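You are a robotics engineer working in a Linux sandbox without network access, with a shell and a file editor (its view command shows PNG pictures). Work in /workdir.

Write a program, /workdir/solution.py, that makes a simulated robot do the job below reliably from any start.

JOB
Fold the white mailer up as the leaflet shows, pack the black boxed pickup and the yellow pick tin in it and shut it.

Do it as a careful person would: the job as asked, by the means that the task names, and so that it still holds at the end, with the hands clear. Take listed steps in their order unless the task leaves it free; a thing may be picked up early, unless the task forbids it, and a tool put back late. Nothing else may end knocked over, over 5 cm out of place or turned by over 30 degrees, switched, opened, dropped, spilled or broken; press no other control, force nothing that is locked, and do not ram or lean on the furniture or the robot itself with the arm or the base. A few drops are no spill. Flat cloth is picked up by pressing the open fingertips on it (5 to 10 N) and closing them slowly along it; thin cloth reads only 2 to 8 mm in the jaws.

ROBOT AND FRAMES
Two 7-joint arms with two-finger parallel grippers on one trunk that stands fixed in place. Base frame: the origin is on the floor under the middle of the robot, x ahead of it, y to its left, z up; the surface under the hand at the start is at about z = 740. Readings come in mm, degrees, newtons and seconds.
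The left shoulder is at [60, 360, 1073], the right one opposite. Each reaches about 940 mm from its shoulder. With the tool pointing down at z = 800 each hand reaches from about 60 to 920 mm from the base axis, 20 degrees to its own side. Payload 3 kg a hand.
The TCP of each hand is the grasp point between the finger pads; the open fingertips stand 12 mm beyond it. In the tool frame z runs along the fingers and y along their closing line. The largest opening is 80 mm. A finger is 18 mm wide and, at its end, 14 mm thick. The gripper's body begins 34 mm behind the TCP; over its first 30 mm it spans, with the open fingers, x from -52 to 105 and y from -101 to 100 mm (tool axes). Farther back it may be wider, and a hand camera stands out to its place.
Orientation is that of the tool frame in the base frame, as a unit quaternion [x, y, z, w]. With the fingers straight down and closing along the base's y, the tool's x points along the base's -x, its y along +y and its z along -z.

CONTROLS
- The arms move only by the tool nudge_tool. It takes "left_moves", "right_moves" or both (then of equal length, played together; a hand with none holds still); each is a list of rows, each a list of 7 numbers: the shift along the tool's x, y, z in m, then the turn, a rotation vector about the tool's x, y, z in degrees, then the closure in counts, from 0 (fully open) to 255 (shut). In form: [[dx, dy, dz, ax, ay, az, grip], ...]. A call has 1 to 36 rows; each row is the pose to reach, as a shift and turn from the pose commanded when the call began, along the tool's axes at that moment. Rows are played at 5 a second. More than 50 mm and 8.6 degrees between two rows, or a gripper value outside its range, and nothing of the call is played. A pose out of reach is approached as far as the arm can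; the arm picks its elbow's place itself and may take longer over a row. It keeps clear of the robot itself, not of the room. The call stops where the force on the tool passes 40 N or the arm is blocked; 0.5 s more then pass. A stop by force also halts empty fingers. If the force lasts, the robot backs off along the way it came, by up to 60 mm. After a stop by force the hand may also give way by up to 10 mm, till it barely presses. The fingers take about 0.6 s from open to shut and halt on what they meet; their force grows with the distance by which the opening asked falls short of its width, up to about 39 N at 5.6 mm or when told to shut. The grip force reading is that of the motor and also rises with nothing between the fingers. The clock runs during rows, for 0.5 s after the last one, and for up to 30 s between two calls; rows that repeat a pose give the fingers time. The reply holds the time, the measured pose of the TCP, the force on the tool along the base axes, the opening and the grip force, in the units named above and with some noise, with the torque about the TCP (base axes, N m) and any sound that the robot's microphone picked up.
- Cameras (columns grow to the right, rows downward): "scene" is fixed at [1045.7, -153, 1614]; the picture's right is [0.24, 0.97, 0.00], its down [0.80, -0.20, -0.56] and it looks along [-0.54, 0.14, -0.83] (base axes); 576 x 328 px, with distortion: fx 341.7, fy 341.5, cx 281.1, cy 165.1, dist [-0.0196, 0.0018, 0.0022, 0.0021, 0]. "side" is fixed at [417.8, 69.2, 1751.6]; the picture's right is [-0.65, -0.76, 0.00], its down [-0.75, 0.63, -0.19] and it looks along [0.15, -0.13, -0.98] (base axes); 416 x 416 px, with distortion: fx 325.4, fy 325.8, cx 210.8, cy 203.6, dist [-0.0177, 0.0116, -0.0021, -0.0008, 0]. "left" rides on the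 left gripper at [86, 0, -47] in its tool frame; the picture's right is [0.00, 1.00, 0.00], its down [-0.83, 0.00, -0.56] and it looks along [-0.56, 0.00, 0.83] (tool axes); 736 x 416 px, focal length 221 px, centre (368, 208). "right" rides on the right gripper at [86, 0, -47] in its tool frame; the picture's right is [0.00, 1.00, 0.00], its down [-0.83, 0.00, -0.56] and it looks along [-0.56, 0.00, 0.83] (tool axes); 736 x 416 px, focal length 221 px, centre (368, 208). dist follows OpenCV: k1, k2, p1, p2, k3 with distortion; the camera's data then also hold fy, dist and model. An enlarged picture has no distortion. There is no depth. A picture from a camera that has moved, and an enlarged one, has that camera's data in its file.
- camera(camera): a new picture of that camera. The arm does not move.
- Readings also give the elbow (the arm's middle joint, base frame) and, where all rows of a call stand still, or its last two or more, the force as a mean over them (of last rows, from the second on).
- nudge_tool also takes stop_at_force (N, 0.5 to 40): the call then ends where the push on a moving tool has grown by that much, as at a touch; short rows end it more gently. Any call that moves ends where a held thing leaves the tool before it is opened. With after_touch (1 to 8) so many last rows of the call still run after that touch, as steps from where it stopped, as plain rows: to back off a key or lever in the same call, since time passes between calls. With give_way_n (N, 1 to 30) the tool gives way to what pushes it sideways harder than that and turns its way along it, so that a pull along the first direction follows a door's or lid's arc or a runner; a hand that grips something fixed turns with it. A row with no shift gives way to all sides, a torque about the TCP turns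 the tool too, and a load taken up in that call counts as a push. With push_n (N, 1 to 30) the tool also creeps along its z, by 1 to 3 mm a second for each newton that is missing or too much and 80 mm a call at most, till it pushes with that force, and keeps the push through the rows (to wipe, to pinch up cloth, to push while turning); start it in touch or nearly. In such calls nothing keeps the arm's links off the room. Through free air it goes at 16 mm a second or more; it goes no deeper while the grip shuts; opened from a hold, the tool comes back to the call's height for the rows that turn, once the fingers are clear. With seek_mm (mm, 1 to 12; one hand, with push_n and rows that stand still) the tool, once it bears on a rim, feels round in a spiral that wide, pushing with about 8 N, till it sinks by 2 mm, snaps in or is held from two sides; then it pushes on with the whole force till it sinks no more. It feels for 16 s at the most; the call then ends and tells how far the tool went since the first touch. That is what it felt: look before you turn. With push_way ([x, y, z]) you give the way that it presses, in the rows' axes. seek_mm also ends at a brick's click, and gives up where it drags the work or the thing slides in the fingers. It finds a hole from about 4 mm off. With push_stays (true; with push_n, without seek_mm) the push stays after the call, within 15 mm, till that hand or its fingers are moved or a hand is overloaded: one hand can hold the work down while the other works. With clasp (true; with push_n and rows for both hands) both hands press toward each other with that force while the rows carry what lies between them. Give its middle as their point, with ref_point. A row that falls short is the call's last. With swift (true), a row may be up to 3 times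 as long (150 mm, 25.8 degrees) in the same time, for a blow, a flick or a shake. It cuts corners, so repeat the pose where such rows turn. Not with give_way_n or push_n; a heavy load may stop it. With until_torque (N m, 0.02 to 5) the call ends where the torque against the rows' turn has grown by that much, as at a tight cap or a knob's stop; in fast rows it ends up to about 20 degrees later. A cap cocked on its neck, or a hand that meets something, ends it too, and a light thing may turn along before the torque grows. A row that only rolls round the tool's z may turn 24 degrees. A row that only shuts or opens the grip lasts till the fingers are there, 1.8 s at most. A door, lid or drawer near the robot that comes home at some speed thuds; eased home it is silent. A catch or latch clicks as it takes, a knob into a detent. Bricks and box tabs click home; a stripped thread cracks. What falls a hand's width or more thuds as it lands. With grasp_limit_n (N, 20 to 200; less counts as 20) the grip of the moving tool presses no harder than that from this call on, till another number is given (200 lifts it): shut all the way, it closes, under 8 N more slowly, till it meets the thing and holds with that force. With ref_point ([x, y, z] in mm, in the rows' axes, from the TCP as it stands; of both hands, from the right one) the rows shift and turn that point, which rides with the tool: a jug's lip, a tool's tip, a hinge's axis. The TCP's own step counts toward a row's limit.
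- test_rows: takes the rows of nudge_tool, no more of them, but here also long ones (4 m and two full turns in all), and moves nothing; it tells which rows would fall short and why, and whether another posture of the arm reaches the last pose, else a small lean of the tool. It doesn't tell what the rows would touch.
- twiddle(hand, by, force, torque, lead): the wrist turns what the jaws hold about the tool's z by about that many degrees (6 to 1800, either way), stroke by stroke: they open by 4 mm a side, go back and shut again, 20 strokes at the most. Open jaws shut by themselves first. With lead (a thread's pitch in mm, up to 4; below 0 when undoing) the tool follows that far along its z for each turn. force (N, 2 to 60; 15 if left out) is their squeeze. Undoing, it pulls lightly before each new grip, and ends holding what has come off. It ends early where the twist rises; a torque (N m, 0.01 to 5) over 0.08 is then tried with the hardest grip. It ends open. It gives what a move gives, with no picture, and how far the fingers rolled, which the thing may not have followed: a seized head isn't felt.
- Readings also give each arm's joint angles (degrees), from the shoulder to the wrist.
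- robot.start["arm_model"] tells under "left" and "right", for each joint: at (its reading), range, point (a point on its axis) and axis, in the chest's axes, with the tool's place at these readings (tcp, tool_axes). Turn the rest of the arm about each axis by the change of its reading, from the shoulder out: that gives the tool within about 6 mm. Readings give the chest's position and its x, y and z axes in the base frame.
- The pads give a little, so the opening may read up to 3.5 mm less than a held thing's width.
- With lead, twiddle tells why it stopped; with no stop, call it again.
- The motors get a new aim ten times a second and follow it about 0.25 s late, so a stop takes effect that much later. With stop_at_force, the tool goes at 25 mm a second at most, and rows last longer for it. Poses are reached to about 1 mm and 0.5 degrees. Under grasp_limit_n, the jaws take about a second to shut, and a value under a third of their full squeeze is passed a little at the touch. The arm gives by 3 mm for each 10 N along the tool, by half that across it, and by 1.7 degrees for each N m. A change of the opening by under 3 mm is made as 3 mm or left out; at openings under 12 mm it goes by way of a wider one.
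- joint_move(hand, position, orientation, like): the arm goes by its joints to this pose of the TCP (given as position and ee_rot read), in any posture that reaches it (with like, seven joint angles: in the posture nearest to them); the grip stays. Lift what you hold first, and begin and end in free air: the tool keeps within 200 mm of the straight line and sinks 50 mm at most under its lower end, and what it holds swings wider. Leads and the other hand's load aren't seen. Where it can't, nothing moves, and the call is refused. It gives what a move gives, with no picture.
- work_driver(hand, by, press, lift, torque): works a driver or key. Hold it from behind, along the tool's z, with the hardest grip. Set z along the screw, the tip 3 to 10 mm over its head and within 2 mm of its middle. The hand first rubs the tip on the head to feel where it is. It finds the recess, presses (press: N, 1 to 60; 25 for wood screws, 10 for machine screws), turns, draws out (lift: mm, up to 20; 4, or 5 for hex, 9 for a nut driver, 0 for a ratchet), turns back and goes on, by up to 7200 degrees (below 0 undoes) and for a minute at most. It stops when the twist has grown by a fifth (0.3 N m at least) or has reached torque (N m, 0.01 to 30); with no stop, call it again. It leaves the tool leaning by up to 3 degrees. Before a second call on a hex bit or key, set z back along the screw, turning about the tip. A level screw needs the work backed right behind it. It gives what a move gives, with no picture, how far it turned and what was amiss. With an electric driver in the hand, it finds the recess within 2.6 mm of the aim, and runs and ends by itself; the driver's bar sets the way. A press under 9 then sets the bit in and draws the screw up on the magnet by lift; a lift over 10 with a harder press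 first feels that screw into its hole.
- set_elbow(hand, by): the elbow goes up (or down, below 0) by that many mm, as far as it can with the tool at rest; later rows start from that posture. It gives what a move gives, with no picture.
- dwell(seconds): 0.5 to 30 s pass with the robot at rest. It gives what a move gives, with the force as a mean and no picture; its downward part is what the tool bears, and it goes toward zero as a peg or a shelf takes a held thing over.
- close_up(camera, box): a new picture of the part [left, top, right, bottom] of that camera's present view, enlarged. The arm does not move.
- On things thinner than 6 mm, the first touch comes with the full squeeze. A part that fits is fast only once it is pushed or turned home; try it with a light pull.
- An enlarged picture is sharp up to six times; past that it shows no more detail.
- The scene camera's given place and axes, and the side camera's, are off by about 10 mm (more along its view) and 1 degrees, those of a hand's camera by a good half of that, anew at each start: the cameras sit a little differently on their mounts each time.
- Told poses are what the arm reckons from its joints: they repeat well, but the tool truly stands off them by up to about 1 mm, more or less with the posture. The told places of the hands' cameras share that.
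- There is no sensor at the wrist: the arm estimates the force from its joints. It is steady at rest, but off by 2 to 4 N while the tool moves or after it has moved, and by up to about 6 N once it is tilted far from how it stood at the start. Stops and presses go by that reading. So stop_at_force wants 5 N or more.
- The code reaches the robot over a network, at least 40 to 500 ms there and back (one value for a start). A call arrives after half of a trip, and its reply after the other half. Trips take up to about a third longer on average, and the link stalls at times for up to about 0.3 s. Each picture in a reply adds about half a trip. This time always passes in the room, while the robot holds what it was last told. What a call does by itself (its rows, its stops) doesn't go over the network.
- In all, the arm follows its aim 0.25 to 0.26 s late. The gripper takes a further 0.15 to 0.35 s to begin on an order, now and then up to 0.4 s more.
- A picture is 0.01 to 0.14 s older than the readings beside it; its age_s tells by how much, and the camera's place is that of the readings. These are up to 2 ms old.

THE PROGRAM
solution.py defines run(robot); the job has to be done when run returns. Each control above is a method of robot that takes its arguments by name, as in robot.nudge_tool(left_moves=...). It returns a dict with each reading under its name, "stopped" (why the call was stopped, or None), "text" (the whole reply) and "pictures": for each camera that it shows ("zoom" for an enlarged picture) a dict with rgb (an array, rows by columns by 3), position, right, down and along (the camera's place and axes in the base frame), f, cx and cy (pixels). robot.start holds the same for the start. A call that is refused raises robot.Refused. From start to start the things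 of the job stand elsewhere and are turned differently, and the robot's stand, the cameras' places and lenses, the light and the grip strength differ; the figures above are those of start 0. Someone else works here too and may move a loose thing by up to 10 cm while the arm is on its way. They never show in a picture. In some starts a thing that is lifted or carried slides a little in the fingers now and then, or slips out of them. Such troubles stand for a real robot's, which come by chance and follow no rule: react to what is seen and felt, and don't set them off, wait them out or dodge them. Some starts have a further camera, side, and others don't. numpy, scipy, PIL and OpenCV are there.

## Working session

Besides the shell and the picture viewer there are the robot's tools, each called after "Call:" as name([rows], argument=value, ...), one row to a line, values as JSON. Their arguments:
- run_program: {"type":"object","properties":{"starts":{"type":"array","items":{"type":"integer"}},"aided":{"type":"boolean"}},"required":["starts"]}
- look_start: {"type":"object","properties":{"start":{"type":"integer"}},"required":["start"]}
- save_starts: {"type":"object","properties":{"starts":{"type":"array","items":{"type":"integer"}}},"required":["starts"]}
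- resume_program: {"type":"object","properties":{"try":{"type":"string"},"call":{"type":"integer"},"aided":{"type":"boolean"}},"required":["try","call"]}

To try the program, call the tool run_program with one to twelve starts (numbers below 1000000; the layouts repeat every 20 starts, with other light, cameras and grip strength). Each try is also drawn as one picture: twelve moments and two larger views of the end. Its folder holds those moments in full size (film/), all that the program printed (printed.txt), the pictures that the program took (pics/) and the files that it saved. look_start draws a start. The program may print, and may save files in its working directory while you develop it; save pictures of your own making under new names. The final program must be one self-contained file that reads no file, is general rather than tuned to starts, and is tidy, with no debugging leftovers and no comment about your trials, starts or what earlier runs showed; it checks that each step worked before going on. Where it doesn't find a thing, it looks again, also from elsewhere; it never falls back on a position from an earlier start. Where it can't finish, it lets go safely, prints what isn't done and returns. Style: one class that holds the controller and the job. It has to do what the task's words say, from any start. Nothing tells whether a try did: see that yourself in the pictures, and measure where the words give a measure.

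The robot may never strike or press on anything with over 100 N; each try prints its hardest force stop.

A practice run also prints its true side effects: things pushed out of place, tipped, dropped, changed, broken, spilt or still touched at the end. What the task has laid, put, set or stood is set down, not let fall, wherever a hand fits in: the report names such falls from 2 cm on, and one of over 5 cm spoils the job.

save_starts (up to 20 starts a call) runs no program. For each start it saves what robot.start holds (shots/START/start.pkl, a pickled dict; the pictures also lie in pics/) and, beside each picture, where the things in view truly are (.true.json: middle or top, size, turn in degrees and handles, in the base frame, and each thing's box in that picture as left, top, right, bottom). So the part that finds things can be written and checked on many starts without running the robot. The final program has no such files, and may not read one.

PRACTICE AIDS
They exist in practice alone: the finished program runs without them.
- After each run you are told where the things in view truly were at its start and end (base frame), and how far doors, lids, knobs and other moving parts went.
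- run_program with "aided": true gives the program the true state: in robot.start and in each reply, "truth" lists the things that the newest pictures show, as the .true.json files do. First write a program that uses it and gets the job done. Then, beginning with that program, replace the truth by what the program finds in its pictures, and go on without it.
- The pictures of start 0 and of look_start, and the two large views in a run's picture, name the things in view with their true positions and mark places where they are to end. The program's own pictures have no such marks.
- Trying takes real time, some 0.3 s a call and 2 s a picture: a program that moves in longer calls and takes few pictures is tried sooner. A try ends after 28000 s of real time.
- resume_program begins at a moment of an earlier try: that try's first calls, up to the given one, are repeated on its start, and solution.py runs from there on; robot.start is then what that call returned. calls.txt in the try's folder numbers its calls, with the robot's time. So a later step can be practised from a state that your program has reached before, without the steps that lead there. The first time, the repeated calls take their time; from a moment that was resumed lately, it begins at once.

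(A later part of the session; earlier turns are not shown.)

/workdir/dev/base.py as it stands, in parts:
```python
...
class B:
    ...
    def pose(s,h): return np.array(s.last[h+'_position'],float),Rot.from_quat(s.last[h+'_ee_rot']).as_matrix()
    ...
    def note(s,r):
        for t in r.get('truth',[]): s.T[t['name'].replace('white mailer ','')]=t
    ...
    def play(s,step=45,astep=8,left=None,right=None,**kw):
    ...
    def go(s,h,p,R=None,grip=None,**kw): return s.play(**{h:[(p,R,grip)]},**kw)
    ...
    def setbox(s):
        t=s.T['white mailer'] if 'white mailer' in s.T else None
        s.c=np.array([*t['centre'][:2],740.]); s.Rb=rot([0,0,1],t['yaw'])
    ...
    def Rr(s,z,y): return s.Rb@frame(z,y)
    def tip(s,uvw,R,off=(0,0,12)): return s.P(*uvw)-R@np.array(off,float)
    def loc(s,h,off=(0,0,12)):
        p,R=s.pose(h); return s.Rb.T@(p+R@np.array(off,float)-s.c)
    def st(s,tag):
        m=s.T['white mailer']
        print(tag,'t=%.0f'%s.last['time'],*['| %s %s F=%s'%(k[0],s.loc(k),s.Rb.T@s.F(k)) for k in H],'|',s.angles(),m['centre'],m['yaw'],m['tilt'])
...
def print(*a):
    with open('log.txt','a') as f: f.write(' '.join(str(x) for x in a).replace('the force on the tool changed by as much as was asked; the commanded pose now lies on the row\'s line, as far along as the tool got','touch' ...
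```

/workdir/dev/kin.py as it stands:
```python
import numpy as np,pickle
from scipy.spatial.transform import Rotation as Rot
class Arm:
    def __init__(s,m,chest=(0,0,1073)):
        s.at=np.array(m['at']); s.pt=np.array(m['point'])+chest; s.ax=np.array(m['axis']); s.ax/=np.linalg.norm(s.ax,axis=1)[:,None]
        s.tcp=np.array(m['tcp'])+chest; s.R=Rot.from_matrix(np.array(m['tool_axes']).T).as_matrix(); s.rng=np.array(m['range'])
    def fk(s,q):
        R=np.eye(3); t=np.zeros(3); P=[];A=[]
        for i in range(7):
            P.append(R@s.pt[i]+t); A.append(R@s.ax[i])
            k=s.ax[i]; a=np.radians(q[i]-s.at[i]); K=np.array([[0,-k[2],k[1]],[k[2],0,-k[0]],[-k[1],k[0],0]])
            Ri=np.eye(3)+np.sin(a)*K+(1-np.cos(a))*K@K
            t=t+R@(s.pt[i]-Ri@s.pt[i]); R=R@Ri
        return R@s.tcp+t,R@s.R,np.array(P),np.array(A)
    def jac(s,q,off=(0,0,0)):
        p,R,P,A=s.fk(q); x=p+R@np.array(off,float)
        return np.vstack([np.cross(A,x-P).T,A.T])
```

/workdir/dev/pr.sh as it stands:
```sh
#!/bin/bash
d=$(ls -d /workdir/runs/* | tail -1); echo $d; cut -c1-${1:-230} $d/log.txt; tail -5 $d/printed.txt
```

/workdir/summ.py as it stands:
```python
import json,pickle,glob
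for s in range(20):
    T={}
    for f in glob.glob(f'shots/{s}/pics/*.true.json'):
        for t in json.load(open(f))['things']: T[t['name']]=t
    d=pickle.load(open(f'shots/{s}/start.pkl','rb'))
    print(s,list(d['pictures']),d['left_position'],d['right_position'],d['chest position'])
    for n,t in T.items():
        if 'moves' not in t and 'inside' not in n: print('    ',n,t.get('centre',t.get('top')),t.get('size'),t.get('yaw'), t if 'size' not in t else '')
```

```bash
cd /workdir
cat dev/base.py > solution.py; cat >> solution.py <<'E'
def run(robot):
    b=B(robot); b.setbox()
    RL=b.Rr([0.25,0,-0.97],[0,1,0])
    RR=b.Rr([0,0,-1],[0,-1,0])
    off=(-8.7,0,11.6); V=-78.5
    T=lambda u,w:(b.tip((u,V,w),RR,off),RR)
    b.play(left=[(b.tip((-10,V,150),RL),RL,255),(b.tip((-10,V,14),RL),RL,255)],right=[(*T(140,150),255),T(137,10)])
    b.play(right=[T(137,-3)],step=2,stop_at_force=6); w0=b.loc('right',off)[2]+0.8; print('w0',w0)
    b.play(right=[T(137,w0+1)])
    b.go('left',b.tip((-10,V,0),RL),step=2,stop_at_force=6)
    pl=b.cmd['left'][0]+b.Rb@[0,0,-5]
    b.play(right=[T(137,w0)],left=[(pl,RL)],step=2); b.st('low')
    u0=134.5-3.2
    b.play(right=[T(134.5,w0),T(u0,w0)],left=[(pl,RL),(pl+b.Rb@[1.5,0,0],RL)],step=1); b.st('in')
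    def arc(a): 
        a=np.radians(a); return T(u0-49.5*(1-np.cos(a)),w0+49.5*np.sin(a))
    a0=0
    for a in (3,6,9,12,16,20,25,30,40,50,60):
        b.play(right=[arc(x) for x in np.linspace(a0,a,5)[1:]]+[arc(a)]*2); a0=a
        b.st('arc%d'%a)
        if a>6 and b.T['right front ear']['now']<a-6: return
    for u in(100,85,75,60):
        b.play(right=[T(u,32)]*3,step=4); b.st('push')
        b.play(right=[T(140,32)],step=15); b.st('rel')
    b.last=robot.dwell(seconds=10); b.note(b.last); b.st('wait')
E
```

```text
(no output)
```

Call:
run_program(starts=[1], aided=true)

```text
start 1: the program ran to its end; ended at 19 s after 9 calls; force stops 0; side effects: mailer front is still touched; picture: runs/016_start1/film.png
truly, at the start (base frame, mm): white mailer middle [405.0, 94.0, 741.0], turned -86.0 degrees; black boxed pickup middle [483.0, 349.0, 749.0], turned -71.0 degrees; white mailer inside top [409.0, 94.0, 743.0], turned -86.0 degrees; yellow pick tin middle [458.0, -303.0, 748.0], turned -120.0 degrees; white mailer right back ear middle [494.0, -9.0, 741.0], turned to 0.0 degrees (shut 90.0, open 0.0); white mailer left inner wall middle [393.0, 276.0, 741.0], turned to 0.0 degrees (shut 90.0, open 0.0); white mailer right lid wing middle [577.0, 6.0, 741.0], turned to 0.0 degrees (shut 90.0, open 0.0); white mailer left back ear middle [480.0, 207.0, 741.0], turned to 0.0 degrees (shut 90.0, open 0.0); white mailer right inner wall middle [417.0, -89.0, 741.0], turned to 0.0 degrees (shut 90.0, open 0.0); white mailer left wall top middle [395.0, 244.0, 741.0], turned to 0.0 degrees (shut 90.0, open 0.0); white mailer right wall top middle [415.0, -57.0, 741.0], turned to 0.0 degrees (shut 90.0, open 0.0); white mailer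 left outer wall middle [397.0, 211.0, 741.0], turned to -0.0 degrees (shut 90.0, open 0.0); white mailer right outer wall middle [413.0, -24.0, 741.0], turned to -0.0 degrees (shut 90.0, open 0.0); white mailer left lid wing middle [564.0, 203.0, 741.0], turned to 0.0 degrees (shut 90.0, open 0.0); white mailer back wall middle [488.0, 99.0, 741.0], turned to -0.0 degrees (shut 90.0, open 0.0); white mailer left front ear middle [316.0, 196.0, 741.0], turned to -0.0 degrees (shut 90.0, open 0.0)
truly, at the end (base frame, mm): white mailer middle [405.0, 94.0, 742.0], turned -86.0 degrees; black boxed pickup middle [483.0, 349.0, 749.0], turned -71.0 degrees; white mailer inside top [409.0, 94.0, 743.0], turned -86.0 degrees; yellow pick tin middle [458.0, -303.0, 748.0], turned -120.0 degrees; white mailer front wall middle [322.0, 88.0, 741.0], turned to -0.0 degrees (shut 90.0, open 0.0); white mailer right front ear middle [330.0, -20.0, 742.0], turned to 0.7 degrees (shut 90.0, open 0.0); white mailer right wall top middle [415.0, -57.0, 742.0], turned to -0.0 degrees (shut 90.0, open 0.0); white mailer right outer wall middle [413.0, -24.0, 742.0], turned to 0.0 degrees (shut 90.0, open 0.0); white mailer right inner wall middle [417.0, -89.0, 742.0], turned to -0.0 degrees (shut 90.0, open 0.0); white mailer left front ear middle [316.0, 197.0, 742.0], turned to 0.0 degrees (shut 90.0, open 0.0); white mailer left outer wall middle [397.0, 212.0, 742.0], turned to 0.0 degrees (shut 90.0, open 0.0); white mailer left wall top middle [395.0, 244.0, 742.0], turned to -0.0 degrees (shut 90.0, open 0.0); white mailer back wall middle [488.0, 99.0, 742.0], turned to -0.0 degrees (shut 90.0, open 0.0); white mailer right back ear middle [494.0, -9.0, 742.0], turned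 to 0.0 degrees (shut 90.0, open 0.0); white mailer left back ear middle [480.0, 208.0, 742.0], turned to 0.0 degrees (shut 90.0, open 0.0); white mailer left inner wall middle [393.0, 277.0, 742.0], turned to -0.0 degrees (shut 90.0, open 0.0)
truly, parts that move: white mailer right back ear turns from 90 (shut) to 0 (open) degrees: 0 at the start, 0 to 0 on the way, 0 at the end; white mailer left inner wall turns from 90 (shut) to 0 (open) degrees: 0 at the start, 0 to 0 on the way, -0 at the end; white mailer right lid wing turns from 90 (shut) to 0 (open) degrees: 0 at the start, 0 to 0 on the way, 0 at the end; white mailer left back ear turns from 90 (shut) to 0 (open) degrees: 0 at the start, 0 to 0 on the way, 0 at the end; white mailer right inner wall turns from 90 (shut) to 0 (open) degrees: 0 at the start, 0 to 0 on the way, -0 at the end; white mailer left wall top turns from 90 (shut) to 0 (open) degrees: 0 at the start, 0 to 0 on the way, -0 at the end; white mailer right wall top turns from 90 (shut) to 0 (open) degrees: 0 at the start, 0 to 0 on the way, -0 at the end; white mailer left outer wall turns from 90 (shut) to 0 (open) degrees: -0 at the start, -0 to -0 on the way, 0 at the end
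```

```bash
cd /workdir; dev/pr.sh | grep . 
```

```text
/workdir/runs/016_start1
STOP stopped in row 7 (right hand): touch
w0 1.4000000000000226
STOP stopped in row 7 (left hand): touch
low t=11 | l [-10.  -78.4   4.7] F=[ 0.2 -2.7 15.6] | r [145.8 -78.4   0.8] F=[ 1.9  0.6 -0.2] |  [405.0, 94.0, 742.0] -86.0 0
in t=13 | l [-10.2 -78.4   4.7] F=[-3.5 -5.1 16.9] | r [143.7 -78.4   0.9] F=[10.6  1.4  1.1] |  [405.0, 94.0, 742.0] -86.0 0
arc3 t=15 | l [-10.2 -78.3   4.7] F=[-3.9 -5.  16.9] | r [143.4 -78.3   2.9] F=[10.7  2.1 -0.6] | RFE=1.8 [405.0, 94.0, 742.0] -86.0 0
arc6 t=17 | l [-10.2 -78.3   4.7] F=[-3.9 -4.9 16.9] | r [143.3 -78.3   5.6] F=[ 9.2  1.4 -0.8] | RFE=5.2 [405.0, 94.0, 742.0] -86.0 0
arc9 t=19 | l [-10.3 -78.3   4.7] F=[-0.6 -5.3 17.1] | r [140.4 -77.5   8.4] F=[ 1.3  0.4 -1.1] | RFE=0.7 [405.0, 94.0, 742.0] -86.0 0
```

```bash
cd /workdir; echo ------; cat dev/base.py; echo ------; ls runs; cat dev/pr.sh
```

```text
------
import numpy as np, cv2, time, pickle
from scipy.spatial.transform import Rotation as Rot, Slerp
np.set_printoptions(precision=1,suppress=True,linewidth=160)
def unit(v):
    v=np.asarray(v,float); return v/np.linalg.norm(v)
def frame(z,y):
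    z=unit(z); y=np.asarray(y,float); y=unit(y-z*(y@z)); return np.column_stack([np.cross(y,z),y,z])
def rot(ax,deg): return Rot.from_rotvec(unit(ax)*deg,degrees=True).as_matrix()
H=('left','right')
class B:
    def __init__(s,robot):
        s.r=robot; s.last=robot.start; s.T={}; s.rec=[]
        s.note(robot.start)
        if 'left_position' not in s.last: s.last=robot.dwell(seconds=0.5)
        s.cmd={h:s.pose(h) for h in H}
        s.grip={h:(0 if s.last[h+'_width']>70 else 255) for h in H}
    def pose(s,h): return np.array(s.last[h+'_position'],float),Rot.from_quat(s.last[h+'_ee_rot']).as_matrix()
    def F(s,h): return np.array(s.last[h+'_force'])
    def note(s,r):
        for t in r.get('truth',[]): s.T[t['name'].replace('white mailer ','')]=t
    def angles(s):
        return ' '.join('%s=%.0f'%(''.join(w[0] for w in k.split()).upper() if k not in('lid',) else k,t['now']) for k,t in sorted(s.T.items()) if 'now' in t)
    def rows(s,h,way,step,astep):
        p0,R0=s.cmd[h]; out=[]; pa,Ra=p0,R0
        for (p,R,g,n) in way:
            rv=Rot.from_matrix(Ra.T@R).as_rotvec(degrees=True)
            for i in range(n):
                f=(i+1)/n
                out.append((pa+(p-pa)*f,Ra@Rot.from_rotvec(rv*f,degrees=True).as_matrix(),g))
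            pa,Ra=p,R
        return out
    def play(s,step=45,astep=8,left=None,right=None,**kw):
        "left/right: list of (p,R[,grip]) waypoints, same length"
        W={h:w for h,w in(('left',left),('right',right)) if w}
        L=len(next(iter(W.values()))); ns=[1]*L; WW={}
        for h,w in W.items():
            pa,Ra=s.cmd[h]; WW[h]=[]
            for i,x in enumerate(w):
                p=np.array(x[0],float); R=x[1] if x[1] is not None else Ra
                if len(x)>2 and x[2] is not None: s.grip[h]=x[2]
                a=np.degrees(Rot.from_matrix(Ra.T@R).magnitude())
                ns[i]=int(max(ns[i],np.ceil(np.linalg.norm(p-pa)/step-1e-6),np.ceil(a/astep-1e-6)))
                WW[h].append((p,R,s.grip[h])); pa,Ra=p,R
        P={h:s.rows(h,[(*x,n) for x,n in zip(WW[h],ns)],step,astep) for h in WW}
        N=sum(ns); k=0
        while k<N:
            args={}; m=min(36,N-k)
            for h in P:
                p0,R0=s.cmd[h]
                for j in range(m):
                    if np.degrees(Rot.from_matrix(R0.T@P[h][k+j][1]).magnitude())>150: m=j; break
            for h in P:
                p0,R0=s.cmd[h]
                args[h+'_moves']=[[*map(float,R0.T@(p-p0)/1000),*map(float,Rot.from_matrix(R0.T@R).as_rotvec(degrees=True)),g] for p,R,g in P[h][k:k+m]]
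            s.last=s.r.nudge_tool(**args,**kw); s.note(s.last); k+=m
            if s.last['stopped'] or 'push_n' in kw:
                for h in P: s.cmd[h]=s.pose(h)
                if s.last['stopped']:
                    print('STOP',s.last['stopped']); break
            else:
                for h in P: s.cmd[h]=P[h][k-1][:2]
        return s.last
    def keep(s,tag=''):
        s.rec.append((tag,dict(s.cmd),{k:v for k,v in s.last.items() if k not in('text','pictures')})); pickle.dump(s.rec,open('rec.pkl','wb'))
    def go(s,h,p,R=None,grip=None,**kw): return s.play(**{h:[(p,R,grip)]},**kw)
    def show(s,tag='',h=H):
        print(tag,'t=%.0f'%s.last['time'],*['| %s p=%s e=%s F=%s'%(k[0],s.pose(k)[0],s.pose(k)[0]-s.cmd[k][0],s.F(k)) for k in h])
    def pic(s,name,cam,box=None):
        r=s.r.close_up(camera=cam,box=box) if box else s.r.camera(camera=cam)
        s.note(r); pic=r['pictures']['zoom' if box else cam]
        if name: cv2.imwrite(name+'.png',pic['rgb'][:,:,::-1])
        return pic
    def setbox(s):
        t=s.T['white mailer'] if 'white mailer' in s.T else None
        s.c=np.array([*t['centre'][:2],740.]); s.Rb=rot([0,0,1],t['yaw'])
    def P(s,u,v,w): return s.c+s.Rb@np.array([u,v,w],float)
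    def Rr(s,z,y): return s.Rb@frame(z,y)
    def tip(s,uvw,R,off=(0,0,12)): return s.P(*uvw)-R@np.array(off,float)
    def loc(s,h,off=(0,0,12)):
        p,R=s.pose(h); return s.Rb.T@(p+R@np.array(off,float)-s.c)
    def st(s,tag):
        m=s.T['white mailer']
        print(tag,'t=%.0f'%s.last['time'],*['| %s %s F=%s'%(k[0],s.loc(k),s.Rb.T@s.F(k)) for k in H],'|',s.angles(),m['centre'],m['yaw'],m['tilt'])
    def hold(s,h,n=15,rows=3,way=(0,0,-1)):
        R=s.cmd[h][1]
        s.last=s.r.nudge_tool(**{h+'_moves':[[0,0,0,0,0,0,s.grip[h]]]*rows},push_n=n,push_stays=True,push_way=[float(x) for x in R.T@unit(way)])
        s.note(s.last); s.cmd[h]=s.pose(h)
        return s.last
    def an(s,*names):
        d={(''.join(w[0] for w in k.split()).upper() if k!='lid' else k):t['now'] for k,t in s.T.items() if 'now' in t}
        return ' '.join('%s=%.1f'%(k,v) for k,v in sorted(d.items()) if abs(v)>0.25)
    angles=an
def print(*a):
    with open('log.txt','a') as f: f.write(' '.join(str(x) for x in a).replace('the force on the tool changed by as much as was asked; the commanded pose now lies on the row\'s line, as far along as the tool got','touch')+'\n')
------
002_start14
003_start8
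004_start1
005_start1
006_start1
007_start1
008_start1
009_start1
010_start1
011_start1
012_start1
013_start1
014_start17
015_start1
016_start1
#!/bin/bash
d=$(ls -d /workdir/runs/* | tail -1); echo $d; cut -c1-${1:-230} $d/log.txt; tail -5 $d/printed.txt
```

```bash
cd /workdir; python3 summ.py | head -60; ls start0/pics; tail -60 solution.py
```

```text
0 ['scene', 'right', 'left', 'side'] [622.5, 291.4, 1036.9] [582.7, -295.1, 1024.7] [0.1, 0.1, 1073.0]
     white mailer [512.0, 15.0, 741.0] [176.0, 108.0, 3.0] -53.0 
     black boxed pickup [607.0, 293.0, 749.0] [88.0, 40.0, 18.0] 22.0 
     yellow pick tin [607.0, -341.0, 748.0] [49.0, 49.0, 16.0] -54.0 
1 ['scene', 'right', 'left', 'side'] [480.5, 314.7, 984.4] [537.7, -105.3, 978.3] [0.1, 0.0, 1073.0]
     white mailer [405.0, 94.0, 741.0] [176.0, 108.0, 3.0] -86.0 
     black boxed pickup [483.0, 349.0, 749.0] [88.0, 40.0, 18.0] -71.0 
     yellow pick tin [458.0, -303.0, 748.0] [49.0, 49.0, 16.0] -120.0 
2 ['scene', 'right', 'left', 'side'] [530.7, 182.8, 1006.6] [470.4, -289.2, 1037.0] [-0.2, -0.1, 1072.9]
     white mailer [485.0, -51.0, 741.0] [176.0, 108.0, 3.0] -118.0 
     black boxed pickup [504.0, 280.0, 749.0] [88.0, 40.0, 18.0] 91.0 
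     yellow pick tin [509.0, -360.0, 748.0] [49.0, 49.0, 16.0] -89.0 
3 ['scene', 'right', 'left', 'side'] [585.7, 199.6, 1015.6] [557.0, -270.8, 1068.7] [0.2, -0.0, 1073.0]
     white mailer [376.0, -20.0, 741.0] [176.0, 108.0, 3.0] -103.0 
     black boxed pickup [437.0, 246.0, 749.0] [88.0, 40.0, 18.0] -49.0 
     yellow pick tin [441.0, -388.0, 748.0] [49.0, 49.0, 16.0] -87.0 
     mailer leaflet [770.0, -69.0, 873.0] [420.0, 193.0, 265.0] -79.0 
4 ['scene', 'right', 'left', 'side'] [534.9, 263.7, 1011.5] [602.1, -274.5, 1031.8] [0.1, 0.1, 1072.9]
     white mailer [379.0, 7.0, 741.0] [176.0, 108.0, 3.0] -36.0 
     black boxed pickup [352.0, 351.0, 749.0] [88.0, 40.0, 18.0] 10.0 
     yellow pick tin [411.0, -299.0, 748.0] [49.0, 49.0, 16.0] -122.0 
     mailer leaflet [739.0, -20.0, 873.0] [420.0, 193.0, 265.0] -97.0 
     green t-shirt [866.0, -347.0, 774.0] None None {'name': 'green t-shirt', 'centre': [866.0, -347.0, 774.0], 'corners': [[856.0, -456.0, 749.0], [968.0, -371.0, 742.0], [791.0, -244.0, 746.0], [759.0, -328.0, 753.0]], 'top_z': 860.0, 'own_corners': [[797.0, -347.0, 742.0], [854.0, -348.0, 741.0], [894.0, -441.0, 741.0], [807.0, -265.0, 745.0]], 'lies_open': 0.21, 'neck': [957.0, -353.0, 741.0]}
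5 ['scene', 'right', 'left', 'side'] [552.4, 291.3, 1034.4] [656.1, -227.6, 993.7] [0.1, -0.0, 1072.9]
     white mailer [566.0, 23.0, 741.0] [176.0, 108.0, 3.0] -38.0 
     black boxed pickup [580.0, 334.0, 749.0] [88.0, 40.0, 18.0] 82.0 
     yellow pick tin [566.0, -330.0, 748.0] [49.0, 49.0, 16.0] -74.0 
6 ['scene', 'right', 'left', 'side'] [584.4, 132.7, 1010.3] [536.2, -224.2, 1006.0] [-0.0, -0.1, 1073.1]
     white mailer [446.0, -60.0, 741.0] [176.0, 108.0, 3.0] -70.0 
     black boxed pickup [505.0, 352.0, 749.0] [88.0, 40.0, 18.0] -18.0 
     yellow pick tin [467.0, -352.0, 748.0] [49.0, 49.0, 16.0] -100.0 
7 ['scene', 'right', 'left', 'side'] [407.0, 55.7, 1081.9] [447.3, -410.7, 986.5] [-0.0, -0.0, 1072.9]
     white mailer [429.0, -197.0, 741.0] [176.0, 108.0, 3.0] -81.0 
     black boxed pickup [462.0, 218.0, 749.0] [88.0, 40.0, 18.0] 147.0 
     yellow pick tin [499.0, -472.0, 748.0] [49.0, 49.0, 16.0] -105.0 
8 ['scene', 'right', 'left', 'side'] [501.5, 117.5, 1056.5] [504.4, -363.7, 1029.7] [-0.1, -0.1, 1073.1]
     white mailer [393.0, -78.0, 741.0] [176.0, 108.0, 3.0] -94.0 
     black boxed pickup [467.0, 215.0, 749.0] [88.0, 40.0, 18.0] 5.0 
     yellow pick tin [498.0, -447.0, 748.0] [49.0, 49.0, 16.0] -68.0 
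9 ['scene', 'right', 'left', 'side'] [432.2, 287.6, 978.0] [631.5, -199.6, 1075.0] [-0.2, 0.0, 1073.1]
     white mailer [553.0, 79.0, 741.0] [176.0, 108.0, 3.0] -104.0 
     black boxed pickup [640.0, 369.0, 749.0] [88.0, 40.0, 18.0] 36.0 
     yellow pick tin [644.0, -305.0, 748.0] [49.0, 49.0, 16.0] -75.0 
10 ['scene', 'right', 'left', 'side'] [614.6, 140.8, 1018.0] [522.2, -347.8, 1012.6] [0.1, -0.1, 1073.1]
     white mailer [365.0, -65.0, 741.0] [176.0, 108.0, 3.0] -88.0 
     black boxed pickup [401.0, 262.0, 749.0] [88.0, 40.0, 18.0] -76.0 
     yellow pick tin [391.0, -375.0, 748.0] [49.0, 49.0, 16.0] -94.0 
     mailer leaflet [736.0, -120.0, 873.0] [420.0, 193.0, 265.0] -92.0 
11 ['scene', 'right', 'left', 'side'] [502.2, 157.8, 1007.4] [586.5, -297.3, 1000.6] [0.1, 0.1, 1072.9]
     white mailer [396.0, -25.0, 741.0] [176.0, 108.0, 3.0] -103.0 
     black boxed pickup [451.0, 261.0, 749.0] [88.0, 40.0, 18.0] 96.0 
     yellow pick tin [401.0, -395.0, 748.0] [49.0, 49.0, 16.0] -78.0 
     mailer leaflet [802.0, -84.0, 873.0] [420.0, 193.0, 265.0] -99.0 
12 ['scene', 'right', 'left', 'side'] [646.1, -12.1, 1075.8] [491.4, -478.4, 979.2] [-0.0, -0.0, 1072.9]
     white mailer [326.0, -136.0, 741.0] [176.0, 108.0, 3.0] -96.0 
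     black boxed pickup [449.0, 159.0, 749.0] [88.0, 40.0, 18.0] -12.0 
     yellow pick tin [429.0, -505.0, 748.0] [49.0, 49.0, 16.0] -117.0 
     mailer leaflet [786.0, -196.0, 873.0] [420.0, 193.0, 265.0] -92.0 
13 ['scene', 'right', 'left', 'side'] [654.8, 236.3, 1039.5] [485.0, -313.4, 1058.3] [0.0, 0.1, 1073.0]
     white mailer [387.0, -48.0, 741.0] [176.0, 108.0, 3.0] -63.0 
000_left.json
000_left.png
000_right.json
000_right.png
000_scene.json
000_scene.png
000_side.json
000_side.png
            else:
                for h in P: s.cmd[h]=P[h][k-1][:2]
        return s.last
    def keep(s,tag=''):
        s.rec.append((tag,dict(s.cmd),{k:v for k,v in s.last.items() if k not in('text','pictures')})); pickle.dump(s.rec,open('rec.pkl','wb'))
    def go(s,h,p,R=None,grip=None,**kw): return s.play(**{h:[(p,R,grip)]},**kw)
    def show(s,tag='',h=H):
        print(tag,'t=%.0f'%s.last['time'],*['| %s p=%s e=%s F=%s'%(k[0],s.pose(k)[0],s.pose(k)[0]-s.cmd[k][0],s.F(k)) for k in h])
    def pic(s,name,cam,box=None):
        r=s.r.close_up(camera=cam,box=box) if box else s.r.camera(camera=cam)
        s.note(r); pic=r['pictures']['zoom' if box else cam]
        if name: cv2.imwrite(name+'.png',pic['rgb'][:,:,::-1])
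        return pic
    def setbox(s):
        t=s.T['white mailer'] if 'white mailer' in s.T else None
        s.c=np.array([*t['centre'][:2],740.]); s.Rb=rot([0,0,1],t['yaw'])
    def P(s,u,v,w): return s.c+s.Rb@np.array([u,v,w],float)
    def Rr(s,z,y): return s.Rb@frame(z,y)
    def tip(s,uvw,R,off=(0,0,12)): return s.P(*uvw)-R@np.array(off,float)
    def loc(s,h,off=(0,0,12)):
        p,R=s.pose(h); return s.Rb.T@(p+R@np.array(off,float)-s.c)
    def st(s,tag):
        m=s.T['white mailer']
        print(tag,'t=%.0f'%s.last['time'],*['| %s %s F=%s'%(k[0],s.loc(k),s.Rb.T@s.F(k)) for k in H],'|',s.angles(),m['centre'],m['yaw'],m['tilt'])
    def hold(s,h,n=15,rows=3,way=(0,0,-1)):
        R=s.cmd[h][1]
        s.last=s.r.nudge_tool(**{h+'_moves':[[0,0,0,0,0,0,s.grip[h]]]*rows},push_n=n,push_stays=True,push_way=[float(x) for x in R.T@unit(way)])
        s.note(s.last); s.cmd[h]=s.pose(h)
        return s.last
    def an(s,*names):
        d={(''.join(w[0] for w in k.split()).upper() if k!='lid' else k):t['now'] for k,t in s.T.items() if 'now' in t}
        return ' '.join('%s=%.1f'%(k,v) for k,v in sorted(d.items()) if abs(v)>0.25)
    angles=an
def print(*a):
    with open('log.txt','a') as f: f.write(' '.join(str(x) for x in a).replace('the force on the tool changed by as much as was asked; the commanded pose now lies on the row\'s line, as far along as the tool got','touch')+'\n')
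def run(robot):
    b=B(robot); b.setbox()
    RL=b.Rr([0.25,0,-0.97],[0,1,0])
    RR=b.Rr([0,0,-1],[0,-1,0])
    off=(-8.7,0,11.6); V=-78.5
    T=lambda u,w:(b.tip((u,V,w),RR,off),RR)
    b.play(left=[(b.tip((-10,V,150),RL),RL,255),(b.tip((-10,V,14),RL),RL,255)],right=[(*T(140,150),255),T(137,10)])
    b.play(right=[T(137,-3)],step=2,stop_at_force=6); w0=b.loc('right',off)[2]+0.8; print('w0',w0)
    b.play(right=[T(137,w0+1)])
    b.go('left',b.tip((-10,V,0),RL),step=2,stop_at_force=6)
    pl=b.cmd['left'][0]+b.Rb@[0,0,-5]
    b.play(right=[T(137,w0)],left=[(pl,RL)],step=2); b.st('low')
    u0=134.5-3.2
    b.play(right=[T(134.5,w0),T(u0,w0)],left=[(pl,RL),(pl+b.Rb@[1.5,0,0],RL)],step=1); b.st('in')
    def arc(a): 
        a=np.radians(a); return T(u0-49.5*(1-np.cos(a)),w0+49.5*np.sin(a))
    a0=0
    for a in (3,6,9,12,16,20,25,30,40,50,60):
        b.play(right=[arc(x) for x in np.linspace(a0,a,5)[1:]]+[arc(a)]*2); a0=a
        b.st('arc%d'%a)
        if a>6 and b.T['right front ear']['now']<a-6: return
    for u in(100,85,75,60):
        b.play(right=[T(u,32)]*3,step=4); b.st('push')
        b.play(right=[T(140,32)],step=15); b.st('rel')
    b.last=robot.dwell(seconds=10); b.note(b.last); b.st('wait')
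```

View /workdir/start0/pics/000_scene.png

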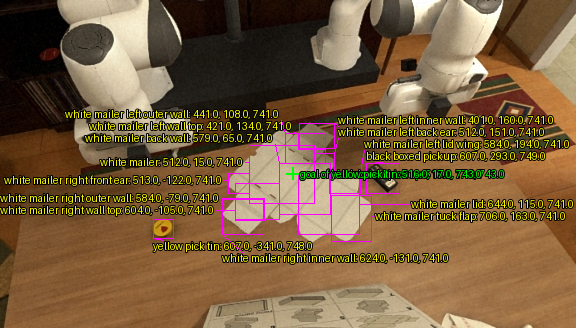

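```bash
cd /workdir; ls *.png dev/*.png runs/002*/ runs/003*/ runs/016*/ 2>/dev/null; sh dev/pr.sh; cat shots/0/pics/000_scene.true.json | head -c 5000
```

```text
runs/002_start14/:
blank_scene.png
calls.txt
film
film.png
leaf_r.png
leaf_r0.png
leaf_r1.png
leaf_r2.png
leaf_r3.png
leaf_s0.png
leaf_s1.png
leaf_s2.png
leaf_s3.png
leaf_s4.png
leaf_s5.png
leaf_s6.png
leaf_s7.png
leaf_s8.png
leaf_scene.png
pics
printed.txt
solution.py
top.png
top2.png

runs/003_start8/:
calls.txt
film
film.png
pics
pics.pkl
printed.txt
rect.png
rect_raw.png
solution.py
top.png
top0.png
top1.png
top2.png
top3.png
top4.png
topb.png
topb0.png
topb1.png

runs/016_start1/:
calls.txt
film
film.png
log.txt
pics
printed.txt
solution.py
/workdir/runs/016_start1
STOP stopped in row 7 (right hand): touch
w0 1.4000000000000226
STOP stopped in row 7 (left hand): touch
low t=11 | l [-10.  -78.4   4.7] F=[ 0.2 -2.7 15.6] | r [145.8 -78.4   0.8] F=[ 1.9  0.6 -0.2] |  [405.0, 94.0, 742.0] -86.0 0
in t=13 | l [-10.2 -78.4   4.7] F=[-3.5 -5.1 16.9] | r [143.7 -78.4   0.9] F=[10.6  1.4  1.1] |  [405.0, 94.0, 742.0] -86.0 0
arc3 t=15 | l [-10.2 -78.3   4.7] F=[-3.9 -5.  16.9] | r [143.4 -78.3   2.9] F=[10.7  2.1 -0.6] | RFE=1.8 [405.0, 94.0, 742.0] -86.0 0
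arc6 t=17 | l [-10.2 -78.3   4.7] F=[-3.9 -4.9 16.9] | r [143.3 -78.3   5.6] F=[ 9.2  1.4 -0.8] | RFE=5.2 [405.0, 94.0, 742.0] -86.0 0
arc9 t=19 | l [-10.3 -78.3   4.7] F=[-0.6 -5.3 17.1] | r [140.4 -77.5   8.4] F=[ 1.3  0.4 -1.1] | RFE=0.7 [405.0, 94.0, 742.0] -86.0 0
{"time_s": 0.0, "things": [{"name": "white mailer", "centre": [512.0, 15.0, 741.0], "size": [176.0, 108.0, 3.0], "yaw": -53.0, "tilt": 0, "foot_top_z": [740.0, 743.0], "box": [249, 145, 314, 203]}, {"name": "black boxed pickup", "centre": [607.0, 293.0, 749.0], "size": [88.0, 40.0, 18.0], "yaw": 22.0, "tilt": 0, "foot_top_z": [740.0, 758.0], "box": [366, 163, 399, 193]}, {"name": "white mailer inside", "top": [516.0, 17.0, 743.0], "size": [132.0, 81.0], "yaw": -53.0}, {"name": "yellow pick tin", "centre": [607.0, -341.0, 748.0], "size": [49.0, 49.0, 16.0], "yaw": -54.0, "tilt": 0, "foot_top_z": [740.0, 756.0], "box": [153, 219, 173, 238]}, {"name": "white mailer left lid wing", "centre": [584.0, 194.0, 741.0], "handles": [[580.0, 217.0, 741.0]], "moves": "turns", "axis": [0.79, 0.61, 0.0], "pivot": [596.0, 175.0, 741.0], "now": 0.0, "shut_open": [90.0, 0.0], "box": [329, 171, 360, 193]}, {"name": "white mailer right inner wall", "centre": [624.0, -131.0, 741.0], "handles": [[637.0, -148.0, 741.0]], "moves": "turns", "axis": [-0.79, -0.61, 0.0], "pivot": [606.0, -108.0, 741.0], "now": 0.0, "shut_open": [90.0, 0.0], "box": [222, 199, 263, 234]}, {"name": "white mailer tuck flap", "centre": [706.0, 163.0, 741.0], "handles": [[720.0, 174.0, 741.0]], "moves": "turns", "axis": [0.61, -0.79, 0.0], "pivot": [685.0, 147.0, 741.0], "now": -0.0, "shut_open": [90.0, 0.0], "box": [331, 195, 371, 241]}, {"name": "white mailer right front ear", "centre": [513.0, -122.0, 741.0], "handles": [[528.0, -134.0, 741.0]], "moves":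 "turns", "axis": [-0.79, -0.61, 0.0], "pivot": [497.0, -104.0, 741.0], "now": -0.0, "shut_open": [90.0, 0.0], "box": [228, 173, 249, 193]}, {"name": "white mailer right wall top", "centre": [604.0, -105.0, 741.0], "moves": "turns", "axis": [-0.79, -0.61, 0.0], "pivot": [602.0, -102.0, 741.0], "now": 0.0, "shut_open": [90.0, 0.0], "box": [235, 198, 264, 220]}, {"name": "white mailer lid", "centre": [644.0, 115.0, 741.0], "moves": "turns", "axis": [0.61, -0.79, 0.0], "pivot": [602.0, 83.0, 741.0], "now": -0.0, "shut_open": [90.0, 0.0], "box": [298, 175, 359, 234]}, {"name": "white mailer left back ear", "centre": [512.0, 151.0, 741.0], "handles": [[497.0, 163.0, 741.0]], "moves": "turns", "axis": [0.79, 0.61, 0.0], "pivot": [528.0, 133.0, 741.0], "now": 0.0, "shut_open": [90.0, 0.0], "box": [314, 153, 334, 173]}, {"name": "white mailer right outer wall", "centre": [584.0, -79.0, 741.0], "moves": "turns", "axis": [-0.79, -0.61, 0.0], "pivot": [566.0, -56.0, 741.0], "now": -0.0, "shut_open": [90.0, 0.0], "box": [235, 183, 279, 219]}, {"name": "white mailer back wall", "centre": [579.0, 65.0, 741.0], "moves": "turns", "axis": [0.61, -0.79, 0.0], "pivot": [555.0, 47.0, 741.0], "now": -0.0, "shut_open": [90.0, 0.0], "box": [279, 163, 330, 214]}, {"name": "white mailer left wall top", "centre": [421.0, 134.0, 741.0], "moves": "turns", "axis": [0.79, 0.61, 0.0], "pivot": [423.0, 131.0, 741.0], "now": 0.0, "shut_open": [90.0, 0.0], "box": [298, 133, 325, 149]}, {"name": "white mailer left inner wall", "centre": [401.0, 160.0, 741.0], "handles": [[388.0, 177.0, 741.0]], "moves": "turns", "axis": [0.79, 0.61, 0.0], "pivot": [419.0, 137.0, 741.0], "now": 0.0, "shut_open": [90.0, 0.0], "box": [299, 123, 334, 148]}, {"name": "white mailer left outer wall", "centre": [441.0, 108.0, 741.0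], "moves": "turns", "axis": [0.79, 0.61, 0.0], "pivot": [459.0, 85.0, 741.0], "now": -0.0, "shut_open": [90.0, 0.0], "box": [285, 133, 325, 163]}]}
```

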